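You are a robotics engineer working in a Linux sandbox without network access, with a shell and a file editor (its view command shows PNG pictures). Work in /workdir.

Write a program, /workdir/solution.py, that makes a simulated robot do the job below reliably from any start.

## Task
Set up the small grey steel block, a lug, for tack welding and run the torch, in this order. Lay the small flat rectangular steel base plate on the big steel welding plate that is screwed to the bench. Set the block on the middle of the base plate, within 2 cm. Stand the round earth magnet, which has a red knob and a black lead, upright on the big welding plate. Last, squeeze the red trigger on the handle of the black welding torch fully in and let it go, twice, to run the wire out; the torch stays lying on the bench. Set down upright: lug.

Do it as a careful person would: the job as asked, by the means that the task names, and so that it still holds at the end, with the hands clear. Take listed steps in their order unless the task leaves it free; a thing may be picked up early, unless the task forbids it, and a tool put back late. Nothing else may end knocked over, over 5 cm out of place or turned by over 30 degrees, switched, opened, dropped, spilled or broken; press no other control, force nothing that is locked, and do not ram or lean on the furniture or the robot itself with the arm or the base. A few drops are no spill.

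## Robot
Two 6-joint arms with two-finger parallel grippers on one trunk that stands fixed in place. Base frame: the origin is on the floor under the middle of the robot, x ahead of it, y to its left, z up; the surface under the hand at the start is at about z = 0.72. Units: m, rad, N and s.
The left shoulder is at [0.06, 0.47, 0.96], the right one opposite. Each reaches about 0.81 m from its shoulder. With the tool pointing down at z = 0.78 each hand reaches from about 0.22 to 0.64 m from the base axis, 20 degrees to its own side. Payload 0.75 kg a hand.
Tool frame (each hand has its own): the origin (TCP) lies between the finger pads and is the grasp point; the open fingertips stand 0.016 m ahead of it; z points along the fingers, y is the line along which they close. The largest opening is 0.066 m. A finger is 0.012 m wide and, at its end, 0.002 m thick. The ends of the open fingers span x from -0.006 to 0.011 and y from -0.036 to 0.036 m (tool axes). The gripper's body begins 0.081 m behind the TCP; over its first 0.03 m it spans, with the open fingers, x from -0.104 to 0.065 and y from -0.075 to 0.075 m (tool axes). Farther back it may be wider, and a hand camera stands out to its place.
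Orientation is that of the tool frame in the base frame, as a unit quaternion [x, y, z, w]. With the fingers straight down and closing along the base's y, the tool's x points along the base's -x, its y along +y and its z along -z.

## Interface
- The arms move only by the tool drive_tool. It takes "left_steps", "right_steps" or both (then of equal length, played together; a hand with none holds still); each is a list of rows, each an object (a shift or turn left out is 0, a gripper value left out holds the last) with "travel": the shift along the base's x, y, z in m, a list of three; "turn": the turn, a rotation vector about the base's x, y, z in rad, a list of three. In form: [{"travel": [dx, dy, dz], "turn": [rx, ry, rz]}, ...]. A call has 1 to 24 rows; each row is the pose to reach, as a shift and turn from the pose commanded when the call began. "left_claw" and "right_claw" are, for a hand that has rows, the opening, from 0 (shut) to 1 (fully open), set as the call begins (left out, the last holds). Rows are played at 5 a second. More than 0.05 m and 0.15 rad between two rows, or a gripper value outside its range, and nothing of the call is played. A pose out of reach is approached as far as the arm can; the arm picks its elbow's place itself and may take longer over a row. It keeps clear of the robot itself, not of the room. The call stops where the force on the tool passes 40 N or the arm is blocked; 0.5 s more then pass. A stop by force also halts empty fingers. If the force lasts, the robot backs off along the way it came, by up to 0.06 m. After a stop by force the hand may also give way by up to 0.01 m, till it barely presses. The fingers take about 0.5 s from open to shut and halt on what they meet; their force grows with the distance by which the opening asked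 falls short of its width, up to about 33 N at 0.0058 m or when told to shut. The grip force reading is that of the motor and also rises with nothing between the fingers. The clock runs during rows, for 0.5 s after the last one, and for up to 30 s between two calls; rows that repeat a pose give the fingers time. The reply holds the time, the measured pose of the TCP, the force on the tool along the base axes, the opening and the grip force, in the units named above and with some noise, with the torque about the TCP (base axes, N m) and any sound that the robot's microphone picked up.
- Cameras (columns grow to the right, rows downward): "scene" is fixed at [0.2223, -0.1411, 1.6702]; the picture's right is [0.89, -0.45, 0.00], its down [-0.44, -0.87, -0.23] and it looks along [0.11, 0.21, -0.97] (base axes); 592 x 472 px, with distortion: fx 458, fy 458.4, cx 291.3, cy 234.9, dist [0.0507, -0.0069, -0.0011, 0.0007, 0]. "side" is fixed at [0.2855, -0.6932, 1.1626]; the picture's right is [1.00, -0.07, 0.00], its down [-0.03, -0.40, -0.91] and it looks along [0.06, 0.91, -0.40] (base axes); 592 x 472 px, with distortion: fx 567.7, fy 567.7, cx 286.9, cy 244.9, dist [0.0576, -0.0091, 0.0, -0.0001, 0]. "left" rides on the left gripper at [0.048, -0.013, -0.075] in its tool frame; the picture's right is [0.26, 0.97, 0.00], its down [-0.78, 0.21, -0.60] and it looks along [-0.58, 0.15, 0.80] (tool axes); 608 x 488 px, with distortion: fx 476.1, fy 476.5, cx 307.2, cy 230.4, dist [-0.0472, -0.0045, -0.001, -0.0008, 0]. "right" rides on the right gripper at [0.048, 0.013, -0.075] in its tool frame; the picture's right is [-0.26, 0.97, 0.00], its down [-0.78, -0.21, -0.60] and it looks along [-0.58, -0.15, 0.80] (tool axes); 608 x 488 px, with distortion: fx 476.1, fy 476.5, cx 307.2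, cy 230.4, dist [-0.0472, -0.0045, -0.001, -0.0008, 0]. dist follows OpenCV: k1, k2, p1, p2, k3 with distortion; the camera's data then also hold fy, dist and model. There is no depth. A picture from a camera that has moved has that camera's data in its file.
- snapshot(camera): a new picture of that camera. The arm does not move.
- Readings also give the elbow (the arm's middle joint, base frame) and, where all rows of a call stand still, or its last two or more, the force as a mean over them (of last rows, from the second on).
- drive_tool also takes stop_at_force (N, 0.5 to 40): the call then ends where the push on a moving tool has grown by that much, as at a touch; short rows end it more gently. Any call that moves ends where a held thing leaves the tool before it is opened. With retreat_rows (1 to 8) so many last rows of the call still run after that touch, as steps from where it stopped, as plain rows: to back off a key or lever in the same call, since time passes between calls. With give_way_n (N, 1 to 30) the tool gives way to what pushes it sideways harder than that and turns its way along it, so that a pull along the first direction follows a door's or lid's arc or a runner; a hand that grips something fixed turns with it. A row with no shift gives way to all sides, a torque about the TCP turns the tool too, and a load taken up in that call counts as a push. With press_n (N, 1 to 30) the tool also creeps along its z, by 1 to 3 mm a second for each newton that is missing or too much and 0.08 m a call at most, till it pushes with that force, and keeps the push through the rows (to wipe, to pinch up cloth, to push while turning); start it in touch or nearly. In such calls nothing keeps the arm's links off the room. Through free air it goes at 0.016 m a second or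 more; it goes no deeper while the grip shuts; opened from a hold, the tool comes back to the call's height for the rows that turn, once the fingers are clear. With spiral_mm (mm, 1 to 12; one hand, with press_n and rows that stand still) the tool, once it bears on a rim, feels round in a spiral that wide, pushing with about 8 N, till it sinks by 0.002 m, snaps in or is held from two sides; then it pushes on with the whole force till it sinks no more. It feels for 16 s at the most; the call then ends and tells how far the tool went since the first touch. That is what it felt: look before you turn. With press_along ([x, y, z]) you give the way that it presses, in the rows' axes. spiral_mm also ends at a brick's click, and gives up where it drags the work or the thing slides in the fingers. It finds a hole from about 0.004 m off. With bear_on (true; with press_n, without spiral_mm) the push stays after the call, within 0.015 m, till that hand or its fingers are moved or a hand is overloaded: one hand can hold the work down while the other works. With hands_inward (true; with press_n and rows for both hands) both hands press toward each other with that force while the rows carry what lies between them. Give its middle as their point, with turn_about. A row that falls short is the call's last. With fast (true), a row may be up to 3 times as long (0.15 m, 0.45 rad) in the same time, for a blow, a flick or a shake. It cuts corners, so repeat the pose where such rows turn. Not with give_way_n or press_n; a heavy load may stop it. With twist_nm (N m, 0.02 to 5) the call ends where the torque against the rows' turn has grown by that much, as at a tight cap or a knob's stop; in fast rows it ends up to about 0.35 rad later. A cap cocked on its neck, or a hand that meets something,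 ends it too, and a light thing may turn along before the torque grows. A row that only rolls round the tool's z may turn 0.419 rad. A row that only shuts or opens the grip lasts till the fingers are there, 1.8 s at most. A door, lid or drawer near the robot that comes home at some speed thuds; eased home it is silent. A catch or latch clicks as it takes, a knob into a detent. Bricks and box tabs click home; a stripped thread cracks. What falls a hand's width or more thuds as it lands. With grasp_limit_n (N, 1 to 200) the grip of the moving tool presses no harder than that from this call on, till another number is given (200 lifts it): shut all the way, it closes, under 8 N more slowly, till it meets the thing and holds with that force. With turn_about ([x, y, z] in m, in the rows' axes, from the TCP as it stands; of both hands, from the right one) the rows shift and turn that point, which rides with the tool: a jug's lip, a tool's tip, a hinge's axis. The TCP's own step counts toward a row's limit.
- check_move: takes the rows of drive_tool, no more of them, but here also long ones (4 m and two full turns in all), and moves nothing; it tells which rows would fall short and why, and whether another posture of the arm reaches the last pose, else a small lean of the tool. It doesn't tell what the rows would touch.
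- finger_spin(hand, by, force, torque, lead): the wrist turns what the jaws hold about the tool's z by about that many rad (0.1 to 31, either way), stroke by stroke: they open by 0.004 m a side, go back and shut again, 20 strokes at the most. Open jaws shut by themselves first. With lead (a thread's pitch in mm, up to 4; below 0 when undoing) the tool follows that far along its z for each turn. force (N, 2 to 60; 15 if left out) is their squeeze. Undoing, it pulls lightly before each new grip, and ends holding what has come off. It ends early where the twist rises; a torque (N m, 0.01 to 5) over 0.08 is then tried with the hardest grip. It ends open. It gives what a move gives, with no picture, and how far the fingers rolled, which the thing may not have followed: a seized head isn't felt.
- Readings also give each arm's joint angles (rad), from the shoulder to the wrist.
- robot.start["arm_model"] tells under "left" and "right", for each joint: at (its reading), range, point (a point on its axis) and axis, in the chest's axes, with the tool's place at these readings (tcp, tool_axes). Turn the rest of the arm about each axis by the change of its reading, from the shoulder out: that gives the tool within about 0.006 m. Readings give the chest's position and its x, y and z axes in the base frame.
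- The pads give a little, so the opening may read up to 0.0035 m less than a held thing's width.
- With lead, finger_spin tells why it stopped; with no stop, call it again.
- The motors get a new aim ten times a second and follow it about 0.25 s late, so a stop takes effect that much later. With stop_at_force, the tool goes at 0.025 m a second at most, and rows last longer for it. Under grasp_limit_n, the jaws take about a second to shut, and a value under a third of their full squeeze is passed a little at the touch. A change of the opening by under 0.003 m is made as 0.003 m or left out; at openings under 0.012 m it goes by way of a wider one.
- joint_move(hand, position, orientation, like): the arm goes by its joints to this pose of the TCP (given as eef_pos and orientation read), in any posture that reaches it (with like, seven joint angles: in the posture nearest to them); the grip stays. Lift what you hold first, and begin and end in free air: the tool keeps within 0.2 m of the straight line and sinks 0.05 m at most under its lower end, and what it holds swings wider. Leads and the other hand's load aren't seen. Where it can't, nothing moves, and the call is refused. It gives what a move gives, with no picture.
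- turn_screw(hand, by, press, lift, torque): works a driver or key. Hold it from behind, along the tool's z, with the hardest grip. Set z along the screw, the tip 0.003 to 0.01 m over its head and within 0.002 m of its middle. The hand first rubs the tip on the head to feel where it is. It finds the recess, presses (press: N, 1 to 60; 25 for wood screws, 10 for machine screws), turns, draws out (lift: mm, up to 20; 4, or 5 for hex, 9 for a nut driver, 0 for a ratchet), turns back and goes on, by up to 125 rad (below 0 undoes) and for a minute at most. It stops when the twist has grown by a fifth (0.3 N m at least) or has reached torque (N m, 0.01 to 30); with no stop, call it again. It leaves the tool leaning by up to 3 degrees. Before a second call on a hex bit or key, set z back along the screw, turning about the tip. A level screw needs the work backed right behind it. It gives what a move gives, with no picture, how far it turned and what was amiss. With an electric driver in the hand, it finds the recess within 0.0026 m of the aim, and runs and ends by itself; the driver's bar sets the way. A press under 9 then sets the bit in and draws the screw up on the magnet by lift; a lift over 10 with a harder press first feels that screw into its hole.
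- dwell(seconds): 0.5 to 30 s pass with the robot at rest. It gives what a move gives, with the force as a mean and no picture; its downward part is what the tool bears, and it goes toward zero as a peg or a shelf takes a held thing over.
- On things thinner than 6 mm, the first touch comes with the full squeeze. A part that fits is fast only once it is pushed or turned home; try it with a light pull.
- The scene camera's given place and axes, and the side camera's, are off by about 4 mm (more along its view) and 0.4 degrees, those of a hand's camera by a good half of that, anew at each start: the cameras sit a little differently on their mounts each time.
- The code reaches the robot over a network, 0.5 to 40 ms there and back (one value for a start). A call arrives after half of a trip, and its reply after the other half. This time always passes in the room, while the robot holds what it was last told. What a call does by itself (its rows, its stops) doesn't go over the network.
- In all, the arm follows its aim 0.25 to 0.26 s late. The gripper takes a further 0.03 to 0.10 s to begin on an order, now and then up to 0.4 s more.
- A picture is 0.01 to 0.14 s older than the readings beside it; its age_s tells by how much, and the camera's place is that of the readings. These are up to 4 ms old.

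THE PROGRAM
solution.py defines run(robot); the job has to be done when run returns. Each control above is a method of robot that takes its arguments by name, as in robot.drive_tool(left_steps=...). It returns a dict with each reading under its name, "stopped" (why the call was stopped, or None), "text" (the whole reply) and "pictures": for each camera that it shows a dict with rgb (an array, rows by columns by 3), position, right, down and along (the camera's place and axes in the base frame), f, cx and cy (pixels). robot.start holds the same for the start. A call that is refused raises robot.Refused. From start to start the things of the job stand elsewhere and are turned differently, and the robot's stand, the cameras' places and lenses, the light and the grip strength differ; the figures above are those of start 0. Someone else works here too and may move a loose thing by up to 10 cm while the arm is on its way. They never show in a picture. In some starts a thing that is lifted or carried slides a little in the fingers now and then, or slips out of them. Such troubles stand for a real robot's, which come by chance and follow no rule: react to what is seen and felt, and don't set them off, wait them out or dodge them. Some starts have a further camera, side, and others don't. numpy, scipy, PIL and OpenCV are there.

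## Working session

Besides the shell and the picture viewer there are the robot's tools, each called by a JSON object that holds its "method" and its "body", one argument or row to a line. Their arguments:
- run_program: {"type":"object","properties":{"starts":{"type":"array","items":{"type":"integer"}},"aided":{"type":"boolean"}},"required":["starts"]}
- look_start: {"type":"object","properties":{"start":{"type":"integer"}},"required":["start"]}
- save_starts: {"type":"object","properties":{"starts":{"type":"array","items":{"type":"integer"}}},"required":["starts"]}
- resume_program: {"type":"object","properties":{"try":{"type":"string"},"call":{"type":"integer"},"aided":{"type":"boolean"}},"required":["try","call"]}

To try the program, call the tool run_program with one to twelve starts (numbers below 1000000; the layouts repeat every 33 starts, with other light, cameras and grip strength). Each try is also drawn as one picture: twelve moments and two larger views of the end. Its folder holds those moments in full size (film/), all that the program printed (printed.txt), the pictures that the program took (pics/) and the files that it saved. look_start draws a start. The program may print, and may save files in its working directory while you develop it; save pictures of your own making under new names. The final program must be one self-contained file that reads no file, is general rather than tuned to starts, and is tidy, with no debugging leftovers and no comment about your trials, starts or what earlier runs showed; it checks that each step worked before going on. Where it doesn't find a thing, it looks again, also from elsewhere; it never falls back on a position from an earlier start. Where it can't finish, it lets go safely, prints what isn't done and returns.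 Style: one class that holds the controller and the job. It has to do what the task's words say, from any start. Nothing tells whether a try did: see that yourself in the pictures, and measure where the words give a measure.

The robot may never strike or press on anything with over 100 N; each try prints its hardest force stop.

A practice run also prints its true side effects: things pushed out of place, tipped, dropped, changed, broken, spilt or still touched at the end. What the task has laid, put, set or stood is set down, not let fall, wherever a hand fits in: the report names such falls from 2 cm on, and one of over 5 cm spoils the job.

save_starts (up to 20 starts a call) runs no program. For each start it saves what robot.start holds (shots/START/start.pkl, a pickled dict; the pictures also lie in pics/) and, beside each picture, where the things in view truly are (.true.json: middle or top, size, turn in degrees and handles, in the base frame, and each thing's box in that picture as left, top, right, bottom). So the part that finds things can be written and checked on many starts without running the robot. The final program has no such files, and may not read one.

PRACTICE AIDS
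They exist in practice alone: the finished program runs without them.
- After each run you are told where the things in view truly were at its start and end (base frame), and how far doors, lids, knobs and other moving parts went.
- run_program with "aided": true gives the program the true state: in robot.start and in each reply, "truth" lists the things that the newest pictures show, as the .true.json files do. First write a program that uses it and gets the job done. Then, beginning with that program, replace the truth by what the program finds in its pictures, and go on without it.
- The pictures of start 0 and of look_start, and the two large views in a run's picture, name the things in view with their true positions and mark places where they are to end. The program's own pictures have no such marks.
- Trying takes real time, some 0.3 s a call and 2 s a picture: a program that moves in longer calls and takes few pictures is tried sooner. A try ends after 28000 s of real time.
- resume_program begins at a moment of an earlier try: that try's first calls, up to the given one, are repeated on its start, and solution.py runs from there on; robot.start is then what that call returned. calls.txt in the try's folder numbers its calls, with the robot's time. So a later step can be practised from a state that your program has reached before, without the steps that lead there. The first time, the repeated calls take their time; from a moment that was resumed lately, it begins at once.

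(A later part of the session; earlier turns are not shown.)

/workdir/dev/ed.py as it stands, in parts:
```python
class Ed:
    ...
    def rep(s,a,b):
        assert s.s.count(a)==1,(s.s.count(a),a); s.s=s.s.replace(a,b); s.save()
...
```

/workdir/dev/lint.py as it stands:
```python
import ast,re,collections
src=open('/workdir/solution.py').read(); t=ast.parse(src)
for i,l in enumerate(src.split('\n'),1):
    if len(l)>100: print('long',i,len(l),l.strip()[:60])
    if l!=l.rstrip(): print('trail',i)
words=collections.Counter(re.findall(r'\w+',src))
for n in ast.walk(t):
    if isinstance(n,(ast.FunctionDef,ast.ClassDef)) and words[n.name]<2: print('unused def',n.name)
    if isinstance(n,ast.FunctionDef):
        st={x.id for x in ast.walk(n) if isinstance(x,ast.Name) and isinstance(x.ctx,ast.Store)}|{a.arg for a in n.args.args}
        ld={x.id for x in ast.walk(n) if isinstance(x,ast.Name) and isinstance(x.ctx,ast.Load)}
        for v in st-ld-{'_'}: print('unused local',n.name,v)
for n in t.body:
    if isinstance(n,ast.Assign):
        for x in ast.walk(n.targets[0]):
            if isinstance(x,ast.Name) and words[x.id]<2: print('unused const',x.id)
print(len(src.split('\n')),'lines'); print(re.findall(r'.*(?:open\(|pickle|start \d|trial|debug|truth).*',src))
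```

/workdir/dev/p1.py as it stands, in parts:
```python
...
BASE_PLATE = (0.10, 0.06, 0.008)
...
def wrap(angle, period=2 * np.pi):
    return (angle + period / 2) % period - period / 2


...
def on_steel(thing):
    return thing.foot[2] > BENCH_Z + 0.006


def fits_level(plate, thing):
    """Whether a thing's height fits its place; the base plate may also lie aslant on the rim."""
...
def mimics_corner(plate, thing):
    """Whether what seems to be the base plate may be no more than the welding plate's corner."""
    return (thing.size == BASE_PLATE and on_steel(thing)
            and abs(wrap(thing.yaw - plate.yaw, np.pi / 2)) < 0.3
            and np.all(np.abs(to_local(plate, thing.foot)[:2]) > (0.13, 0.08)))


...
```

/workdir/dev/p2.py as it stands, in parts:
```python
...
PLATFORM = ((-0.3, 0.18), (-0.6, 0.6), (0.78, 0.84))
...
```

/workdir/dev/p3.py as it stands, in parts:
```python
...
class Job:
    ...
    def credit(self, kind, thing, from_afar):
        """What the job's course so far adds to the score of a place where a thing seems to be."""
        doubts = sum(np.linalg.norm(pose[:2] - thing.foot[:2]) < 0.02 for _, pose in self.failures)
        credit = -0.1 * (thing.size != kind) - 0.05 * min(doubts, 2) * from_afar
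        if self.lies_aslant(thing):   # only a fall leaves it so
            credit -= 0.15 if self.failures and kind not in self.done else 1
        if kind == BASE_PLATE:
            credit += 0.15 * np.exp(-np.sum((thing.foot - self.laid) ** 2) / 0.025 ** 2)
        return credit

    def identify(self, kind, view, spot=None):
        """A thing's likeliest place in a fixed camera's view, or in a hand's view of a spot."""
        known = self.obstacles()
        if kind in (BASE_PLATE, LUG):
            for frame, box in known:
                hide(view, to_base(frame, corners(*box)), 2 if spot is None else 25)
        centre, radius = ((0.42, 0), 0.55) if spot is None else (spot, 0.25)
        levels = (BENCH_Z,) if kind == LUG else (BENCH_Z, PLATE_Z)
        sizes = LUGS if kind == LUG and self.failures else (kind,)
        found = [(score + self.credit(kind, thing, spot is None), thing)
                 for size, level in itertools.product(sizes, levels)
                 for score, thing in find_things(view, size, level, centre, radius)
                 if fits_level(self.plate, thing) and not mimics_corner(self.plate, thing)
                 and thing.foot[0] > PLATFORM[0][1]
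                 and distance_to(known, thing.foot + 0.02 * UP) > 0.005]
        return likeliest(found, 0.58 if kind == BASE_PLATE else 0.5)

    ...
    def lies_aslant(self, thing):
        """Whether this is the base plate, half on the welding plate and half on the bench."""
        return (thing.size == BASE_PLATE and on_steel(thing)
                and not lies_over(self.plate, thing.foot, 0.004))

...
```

```bash
cd /workdir/dev; sed -n 400,770p p3.py
```

```text
            self.things[kind] = self.locate(kind, scene)
        self.torch_home = self.torch_home or self.things[TORCH_HANDLE]

    # ---- handling

    def approach(self, hand, thing, turn, lean, shift=np.zeros(3)):
        """Bring the open fingers just over a thing, by sight; returns the pose on it."""
        def grasp():
            return grasp_pose(thing.size, to_base(thing, shift), thing.yaw + turn, lean)

        self.attempt = hand, grasp()
        self.travel(hand, backed(grasp(), 0.085, 0.025))
        thing = self.expect(hand, thing, 0.045)
        clear = 0.016 if thing.size == BASE_PLATE else 0.03
        self.arms[hand].at_work = True
        self.move(hand, backed(grasp(), clear + 0.012))
        for _ in range(4):
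            thing = self.expect(hand, thing, 0.0)
            self.move(hand, backed(grasp(), clear), 0.003, stride=0.008)
            miss = (self.pose(hand) - grasp())[:3] @ tool_axes(grasp())
            if abs(miss[1]) < (0.0008 if thing.size == BASE_PLATE else 0.002):
                break
        return grasp()

    def approach_knob(self, hand, thing, turn, lean):
        """The same for the magnet, from above: a hand that met its stiff lead would shove it off.

        Close by, the lead may hide the knob; then the look before has to do.
        """
        def grasp():
            return grasp_pose(MAGNET, thing.foot, thing.yaw + turn, lean)

        self.attempt = hand, grasp()
        way = way_up(hand, grasp(), self.fixtures())
        self.travel(hand, vantage(hand, grasp(), self.obstacles()))
        thing = self.expect(hand, thing, 0.045)
        self.arms[hand].at_work = True
        self.move(hand, grasp() + 0.06 * way, 0.008)
        for height in (0.022, 0.006):
            self.move(hand, grasp() + height * way, 0.005, stride=0.008)
            thing = self.sight(hand, thing, 0.0) or thing
        return grasp()

    def straddle(self, hand, grasp):
        """Lower the fingertips to the bench on both sides of the base plate, which barely fits."""
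        aim, across = grasp, np.r_[tool_axes(grasp)[:, 1], 0, 0]
        for _ in range(3):
            self.drive(hand, [raised(aim, -0.003)], touching=True, stride=0.006)
            miss = self.pose(hand) - grasp
            if miss[2] < 0.007:
                return
            aim = aim - 0.5 * (miss @ across) * across
            self.move(hand, backed(aim, 0.016), 0.003, stride=0.008)
        raise Setback("a fingertip keeps landing on the base plate")

    def pick(self, hand, thing, turn, lean):
        """Take hold of a thing and check the grip by its width; returns the hand's pose."""
        approach = self.approach_knob if thing.size == MAGNET else self.approach
        grasp = approach(hand, thing, turn, lean)
        if thing.size == BASE_PLATE:
            self.straddle(hand, grasp)
        else:
            self.move(hand, grasp, 0.0035, stride=0.005)
        across = thing.size[1] if abs(np.cos(turn)) > 0.7 else thing.size[0]
        least, most = GRIP_WIDTHS.get(thing.size, (across - 0.0045, across + 0.002))
        if not least < self.set_fingers(hand, 0.0) < most:
            raise Setback(f"the fingers shut to {self.width(hand)} m")
        return self.pose(hand)

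    def take_bearings(self, hand, place):
        """Look at the base plate from over the pose in which the lug is to be set on it.

        Returns that pose in the hand's own reckoning, with the hand's tilt and rise there.
        """
        arm, base = self.arms[hand], self.things[BASE_PLATE]
        self.attempt = hand, place
        self.travel(hand, vantage(hand, place, self.obstacles()))
        seen = self.expect(hand, base, 0.04)
        return place + np.r_[seen.foot - base.foot, 0, 0], arm.tilt, arm.rise

    def transfer(self, kind, plan):
        """Take a thing, carry it low and set it down as planned."""
        thing, goal, hand, arm = self.things[kind], plan.goal, plan.hand, self.arms[plan.hand]
        start = grasp_pose(thing.size, thing.foot, thing.yaw + plan.turn, plan.lean)
        end = place = grasp_pose(goal.size, goal.foot, goal.yaw + plan.turn, plan.last_lean)
        underside = to_base(thing, top_face(thing.size) * [1, 1, 0])
        load = np.c_[(underside - start[:3]) @ tool_axes(start), np.zeros(4)]
        obstacles = higher_than(max(thing.foot[2], goal.foot[2]), self.obstacles(kind))
        up, across, _ = best_route(hand, start, end, obstacles, load)
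        bearings = self.take_bearings(hand, end) if kind == LUG and on_steel(goal) else None

        taken = self.pick(hand, thing, plan.turn, plan.lean)
        arm.carrying, self.attempt = [taken], (hand, start)
        lost = min(self.width(hand), 0.032 if kind == MAGNET else 1) - 0.005
        if kind == MAGNET and not self.bears_weight(hand):
            self.draw_in(hand, taken)
            return
        self.move(hand, taken + up - start, 0.008, stride=0.01)
        if bearings:
            place, arm.tilt, arm.rise = bearings
        arm.carrying, self.attempt = [taken, place], (hand, end)
        if self.width(hand) > lost:
            self.drive(hand, [raised(place, across[2] - end[2])], stride=0.02)
            self.move(hand, raised(place, 0.026), 0.012 if kind == MAGNET else 0.005)
        if self.width(hand) < lost:
            raise Setback(f"the {NAMES[kind]} has slipped from the fingers")
        self.touch_down(hand, place)
        self.things[kind] = goal
        if kind == BASE_PLATE:
            self.laid = goal.foot
        if kind == LUG:
            self.lug_up = tool_axes(end) @ tool_axes(start).T @ self.lug_up
        self.let_go(hand)

    def bears_weight(self, hand):
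        """Try to lift what the hand holds; at full stretch the arm may be too weak for it."""
        arm, taken = self.arms[hand], self.pose(hand)
        with contextlib.suppress(Setback):
            self.drive(hand, [raised(taken, 0.028)], touching=True, stride=0.01)
        if self.pose(hand)[2] < taken[2] + 0.004:
            return False
        arm.joints = joint_angles(hand, *self.read_pose(hand))
        return True

    def end_slide(self, hand):
        """Ease off the pull on a thing that has been slid, and let go."""
        self.drive(hand, [self.pose(hand)], sliding=True)
        self.arms[hand].carrying = None
        self.let_go(hand)

    def draw_in(self, hand, taken):
        """Slide the magnet over free bench toward the shoulder, to lift it from there."""
        foot, shoulder = self.things[MAGNET].foot, SHOULDER[hand]
        shifts = circles((0.02, 0), (0.04, 0), (0.06, 0))
        ways = foot + np.linspace(0.5, 1, 3)[:, None, None] * shifts
        gaps = distance_to(self.obstacles(MAGNET) + [extent(self.plate)], ways).min(0)
        costs = np.linalg.norm(foot + shifts - shoulder, axis=1) + 5 * np.maximum(0.035 - gaps, 0)
        self.drive(hand, [taken, taken + np.r_[shifts[costs.argmin()], 0, 0]],
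                   sliding=True, stride=0.004)
        self.end_slide(hand)

    def slide_magnet(self, room):
        """Slide the magnet in from the welding plate's rim, where it clings too hard to be lifted.

        Only the waist has the strength to spare, so the way is an arc round the shoulder.
        """
        thing, options = self.things[MAGNET], []
        for hand, swing in itertools.product(HANDS, np.linspace(-0.11, 0.11, 12)):
            offset = thing.foot - SHOULDER[hand]
            turns = np.arctan2(offset[1], offset[0]) + YAWS[::18] - thing.yaw
            end = SHOULDER[hand] + about(2, swing) @ offset
            costs = (grasp_costs(hand, MAGNET, thing.foot, thing.yaw + turns, room)[0]
                     + grasp_costs(hand, MAGNET, end, thing.yaw + turns + swing, room)[0]
                     + 600 * np.maximum(self.overhang(end) + 0.015, 0).sum() + 10 * abs(swing))
            turn, lean = np.unravel_index(costs.argmin(), costs.shape)
            if distance_to(higher_than(PLATE_Z, room.obstacles), end) > 0.035:
                options.append((costs.min(), hand, swing, turns[turn], LEANS[lean]))
        cost, hand, swing, turn, lean = min(options, default=[np.inf] * 5)
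        if np.isinf(cost):
            return False
        self.slides[MAGNET] += 1
        taken = self.pick(hand, thing, turn, lean)
        goal = swung(hand, taken, swing)
        for angle in np.arange(0.04, abs(swing) + 0.16, 0.02) * np.sign(swing):
            self.drive(hand, [swung(hand, taken, angle)], sliding=True, stride=0.006)
            if (self.pose(hand) - goal)[:2] @ (goal - taken)[:2] > 0:
                break
        self.end_slide(hand)
        return True

    def drag(self, feet, prices, limit, room):
        """Slide the base plate, with the fingertips on its top, to the best of these feet.

        This is for when taking hold of it where it lies would cost much more, namely `limit`.
        A plate that lies aslant would mislead the hand's camera, so the scene camera has to do.
        """
        thing = self.things[BASE_PLATE]
        gaps = distance_to(higher_than(thing.foot[2], room.obstacles),
                           np.linspace(thing.foot, feet, 5)[1:])
        prices = (np.minimum(prices[:, round(thing.yaw / YAWS[1]) % len(YAWS)], 20)
                  + 30 * np.linalg.norm(feet - thing.foot, axis=1)
                  + 200 * np.maximum(0.045 - gaps, 0).sum(0))
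        shift = feet[prices.argmin()] - thing.foot
        ends = thing.foot + BASE_PLATE[2] * UP + [0 * shift, shift]
        costs = np.array([grasp_costs(hand, BASE_PLATE, ends, YAWS, room).sum(0) for hand in HANDS])
        if np.isinf(costs.min()) or prices.min() + 5 > limit:
            return False
        hand, yaw, lean = np.unravel_index(costs.argmin(), costs.shape)
        hand, yaw, lean = HANDS[hand], YAWS[yaw], LEANS[lean]
        press = grasp_pose(BASE_PLATE, ends[0], yaw, lean)
        self.attempt = hand, press
        self.travel(hand, backed(press, 0.075, 0.02))
        by_sight = not self.lies_aslant(thing)
        if by_sight:
            thing = self.expect(hand, thing, 0.04)
            press = grasp_pose(BASE_PLATE, thing.foot + BASE_PLATE[2] * UP, yaw, lean)
        self.arms[hand].at_work = True
        self.move(hand, backed(press, 0.025))
        if by_sight:
            self.expect(hand, thing, 0.0)
        self.set_fingers(hand, 0.35)
        self.touch_down(hand, press)
        pushed = self.aim(hand)
        pushed[2] = self.pose(hand)[2] - 0.012
        self.drive(hand, [pushed, pushed + np.r_[shift, 0, 0]], sliding=True, stride=0.008)
        self.move(hand, raised(self.pose(hand), 0.03))
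        self.let_go(hand)
        return True

    # ---- the steps

    def stages(self, kind):
        """The free places on the bench from which a thing may be taken on, and their costs."""
        thing = self.things[kind]
        free = distance_to(self.obstacles(kind) + [extent(self.plate)], STAGES) - thing.size[0] / 2
        stages, free = STAGES[free > 0.02], free[free > 0.02]
        costs = (1.5 + 2 * np.linalg.norm(stages - thing.foot, axis=1)
                 + 40 * np.maximum(0.045 - free, 0))
        if kind == MAGNET:   # on this side of the torch, its lead would sweep the torch along
            beyond = -to_local(self.things[TORCH_HANDLE], stages)[:, 1]
            costs += 50 * np.maximum(beyond, 0)
        return stages, costs

    def goals(self, kind):
        """The feet at which a thing may be set down, and how unwelcome each is."""
        if kind == LUG:
            return to_base(self.things[BASE_PLATE], [[0, 0, BASE_PLATE[2]]]), np.zeros(1)
        if kind == BASE_PLATE:
            spots = corners(np.linspace(-0.11, 0.04, 6), np.linspace(-0.07, 0.05, 5), (0.012,))
            prices = 4 * np.abs(spots[:, 0] + 0.08) + 3 * spots[:, 1]
        else:
            spots = corners(np.linspace(-0.09, 0.12, 8), np.linspace(-0.1, 0.08, 7), (0.012,))
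            prices = 4 * (0.12 - spots[:, 0]) + 3 * (spots[:, 0] < 0.02)
        feet = to_base(self.plate, spots)
        if on_steel(self.things[kind]):
            prices = 20 * np.linalg.norm(feet - self.things[kind].foot, axis=1)
        free = distance_to(self.obstacles(kind), feet) > 0.07
        return feet[free], prices[free]

    def bring(self, kind, room):
        """Move a thing to its place, or to a stage on the bench from which it can get there."""
        thing = self.things[kind]
        if kind == MAGNET and on_steel(thing):
            return self.slide_magnet(room)
        tip = tipping(thing, self.lug_up) if kind == LUG else None
        feet, prices = self.stages(kind) if tip else self.goals(kind)
        prices = np.tile(prices[:, None], len(YAWS))
        if self.lies_aslant(thing):
            spots = thing.foot + circles((0.07, 0), (0.1, 0)) - WELDING_PLATE[2] * UP
            spots = spots[distance_to([extent(self.plate)], spots) > 0.07]
            onward = onward_costs(kind, spots, feet, prices, room, tip)
            return self.drag(spots, onward, np.inf, room)
        plan = best_transfer(thing, feet, prices, room, tip)
        if plan.cost > 3:
            stages, detour = self.stages(kind)
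            onward = onward_costs(thing.size, stages, feet, prices, room, tip) + detour[:, None]
            plan = min(plan, best_transfer(thing, stages, onward, room), key=lambda p: p.cost)
            if not on_steel(thing):
                feet, prices = stages, onward
            if kind == BASE_PLATE and self.drag(feet, prices, plan.cost, room):
                return True
        if np.isinf(plan.cost):
            return False
        self.transfer(kind, plan)
        return True

    def slide_torch_back(self, room):
        """If the earth lead has swept the torch along, slide it back by the rear of its handle."""
        torch, home, rear = self.things[TORCH_HANDLE], self.torch_home, np.array([0.06, 0, 0])
        if np.linalg.norm(torch.foot - home.foot) < 0.04 or self.slides[TORCH_HANDLE] >= 2:
            return False
        costs = np.array([sum(grasp_costs(hand, TORCH_HANDLE, to_base(end, rear),
                                          np.array([end.yaw + np.pi]), room)[0, 0]
                              for end in (torch, home)) for hand in HANDS])
        if np.isinf(costs.min()):
            return False
        hand, lean = np.unravel_index(costs.argmin(), costs.shape)
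        hand, lean = HANDS[hand], LEANS[lean]
        start, goal = (grasp_pose(TORCH_HANDLE, to_base(end, rear), end.yaw + np.pi, lean)
                       for end in (torch, home))
        self.slides[TORCH_HANDLE] += 1
        grasp = self.approach(hand, torch, np.pi, lean, rear)
        self.move(hand, grasp, 0.003, stride=0.008)
        if not 0.024 < self.set_fingers(hand, 0.0) < 0.04:
            raise Setback(f"the fingers shut to {self.width(hand)} m")
        self.drive(hand, [grasp + wrap(goal - start)], sliding=True, stride=0.008)
        self.end_slide(hand)
        return True

    def run_wire(self, room):
        """Squeeze the trigger against the handle until it has been fully in twice."""
        if self.slide_torch_back(room):
            return True
        torch = self.things[TORCH_HANDLE]
        shifts = corners((0, -0.015, 0.015), (0, -0.007), (0,))
        costs = np.array([grasp_costs(hand, TORCH_HANDLE, to_base(torch, shifts),
                                      torch.yaw + YAWS[::18], room) for hand in HANDS])
        costs += 30 * np.abs(shifts).sum(1)[:, None, None]
        if np.isinf(costs.min()):
            return False
        hand, shift, turn, lean = np.unravel_index(costs.argmin(), costs.shape)
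        hand = HANDS[hand]
        self.move(hand, self.approach(hand, torch, turn * np.pi, LEANS[lean], shifts[shift]),
                  0.002, stride=0.008)
        while self.squeezes < 2:
            width = self.set_fingers(hand, 0.0)
            if "click" not in str(self.reading.get("heard")) and not 0.031 < width < 0.0395:
                raise Setback(f"the trigger did not go in; the fingers shut to {width} m")
            self.squeezes += 1
            self.set_fingers(hand, 1.0)
        self.let_go(hand)
        return True

    def do_step(self, kind):
        """Work on a step with as wide a gap to the obstacles as lets a hand get at the thing."""
        for gap in GAPS:
            room = self.room(kind, gap)
            if self.run_wire(room) if kind == TORCH_HANDLE else self.bring(kind, room):
                return
        raise Setback(f"no hand can get at the {NAMES[kind]}")

    def overhang(self, foot):
        """How far a foot lies outside the inner part of the welding plate, along and across it."""
        return np.abs(to_local(self.plate, foot)[:2] + 0.01) - [0.15, 0.11]

    def lies_aslant(self, thing):
        """Whether this is the base plate, half on the welding plate and half on the bench."""
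        return (thing.size == BASE_PLATE and on_steel(thing)
                and not lies_over(self.plate, thing.foot, 0.004))

    def is_done(self, kind):
        """Whether this thing's step holds; one that held before is judged less strictly."""
        thing, slack = self.things[kind], 0.007 * (kind in self.done)
        if kind == TORCH_HANDLE:
            return self.squeezes >= 2
        if kind == LUG:
            off_middle = np.linalg.norm((thing.foot - self.things[BASE_PLATE].foot)[:2])
            upright = tipping(thing, self.lug_up) is None
            return upright and on_steel(thing) and off_middle < 0.012 + slack
        if kind == MAGNET and self.slides[MAGNET] >= 4:   # it will not go farther in
            return on_steel(thing)
        return self.overhang(thing.foot).max() < slack

    def work(self):
        """Look, do the first step that does not hold yet, and so on until all of them hold."""
        for count in range(ROUNDS + 3):
            try:
                self.withdraw()
                if len(self.done) == len(STEPS) or count >= ROUNDS:
                    break
                self.attempt = None
                self.survey()
                self.done = {kind for kind in STEPS if self.is_done(kind)}
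                if len(self.done) < len(STEPS):
                    self.do_step(next(kind for kind in STEPS if kind not in self.done))
            except Setback as setback:
                print(f"Setback: {setback}.")
                self.failures.append(self.attempt or (None, np.zeros(5)))
        left = [step for kind, step in STEPS.items() if kind not in self.done]
        print(f"Not done: {'; '.join(left)}." if left else "The job is done.")


def run(robot):
    Job(robot).work()
```

```bash
cd /workdir/dev; cat ed.py; python - <<'E'
from ed import Ed
e=Ed('p1.py')
e.rep('''    return (thing.size == BASE_PLATE and on_steel(thing)
            and abs(wrap(thing.yaw - plate.yaw, np.pi / 2)) < 0.3
            and np.all''','''    return (thing.size == BASE_PLATE and on_steel(thing)
            and np.all''')
e=Ed('p3.py')
e.rep('''        if self.lies_aslant(thing):   # only a fall leaves it so
''','''        if self.lies_aslant(thing) or mimics_corner(self.plate, thing):   # only a fall leaves it so
''')
e.rep('''                 if fits_level(self.plate, thing) and not mimics_corner(self.plate, thing)
                 and thing.foot[0] > PLATFORM[0][1]
''','''                 if fits_level(self.plate, thing) and thing.foot[0] > PLATFORM[0][1]
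''')
E
diff old9/p1.py p1.py; diff old9/p3.py p3.py; (time python t58.py '040_*' '041_*') 2>&1 | tail -40
```

```text
class Ed:
    def __init__(s,f): s.f=f; s.s=open(f).read()
    def rep(s,a,b):
        assert s.s.count(a)==1,(s.s.count(a),a); s.s=s.s.replace(a,b); s.save()
    def span(s,a,b,new):
        i=s.s.index(a); j=s.s.index(b,i); s.s=s.s[:i]+new+s.s[j:]; s.save()
    def save(s): open(s.f,'w').write(s.s)
105a106,111
> def mimics_corner(plate, thing):
>     """Whether what seems to be the base plate may be no more than the welding plate's corner."""
>     return (thing.size == BASE_PLATE and on_steel(thing)
>             and np.all(np.abs(to_local(plate, thing.foot)[:2]) > (0.13, 0.08)))
> 
> 
32a33
>         self.laid = np.zeros(3)   # where the base plate was last set down
324a326,335
>     def credit(self, kind, thing, from_afar):
>         """What the job's course so far adds to the score of a place where a thing seems to be."""
>         doubts = sum(np.linalg.norm(pose[:2] - thing.foot[:2]) < 0.02 for _, pose in self.failures)
>         credit = -0.1 * (thing.size != kind) - 0.05 * min(doubts, 2) * from_afar
>         if self.lies_aslant(thing) or mimics_corner(self.plate, thing):   # only a fall leaves it so
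>             credit -= 0.15 if self.failures and kind not in self.done else 1
>         if kind == BASE_PLATE:
>             credit += 0.15 * np.exp(-np.sum((thing.foot - self.laid) ** 2) / 0.025 ** 2)
>         return credit
> 
334,344c345,349
<         doubted = [pose[:2] for _, pose in self.failures if spot is None]
<         may_have_fallen = self.failures and kind not in self.done
<         found = []
<         for size, level in itertools.product(sizes, levels):
<             for score, thing in find_things(view, size, level, centre, radius):
<                 if (fits_level(self.plate, thing) and thing.foot[0] > PLATFORM[0][1]
<                         and (may_have_fallen or not self.lies_aslant(thing))
<                         and distance_to(known, thing.foot + 0.02 * UP) > 0.005):
<                     doubts = sum(np.linalg.norm(xy - thing.foot[:2]) < 0.02 for xy in doubted)
<                     score -= 0.1 * (size != kind) + 0.15 * self.lies_aslant(thing)
<                     found.append((score - 0.05 * min(doubts, 2), thing))
---
>         found = [(score + self.credit(kind, thing, spot is None), thing)
>                  for size, level in itertools.product(sizes, levels)
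>                  for score, thing in find_things(view, size, level, centre, radius)
>                  if fits_level(self.plate, thing) and thing.foot[0] > PLATFORM[0][1]
>                  and distance_to(known, thing.foot + 0.02 * UP) > 0.005]
501a507,508
>         if kind == BASE_PLATE:
>             self.laid = goal.foot
200
201
202
203
204
205 | 036 0.71@49,27 0.70@46,26
206
207
208
209
210
211 | 183 0.70@51,30 0.57@46,33
212
213
214 | 251 0.63@62,35 0.51@79,25
215
216
217 | 099 0.81@46,26 0.68@43,29
218
219 | 036 0.83@47,36 0.78@44,36 | 144 0.88@48,36 0.75@44,36
220
221

real	3m19.262s
user	5m58.931s
sys	0m5.086s
```

```bash
cd /workdir/dev; mkdir -p old10; cp p1.py p1b.py p2.py p3.py old10/; cat p1.py p1b.py p2.py p3.py > ../solution.py; python lint.py; md5sum ../solution.py; awk 'length>100' ../solution.py | head
```

```text
unused def __init__
1559 lines
[]
915b4c94dfe1b5e5b8cfdc190b9f7905  ../solution.py
```

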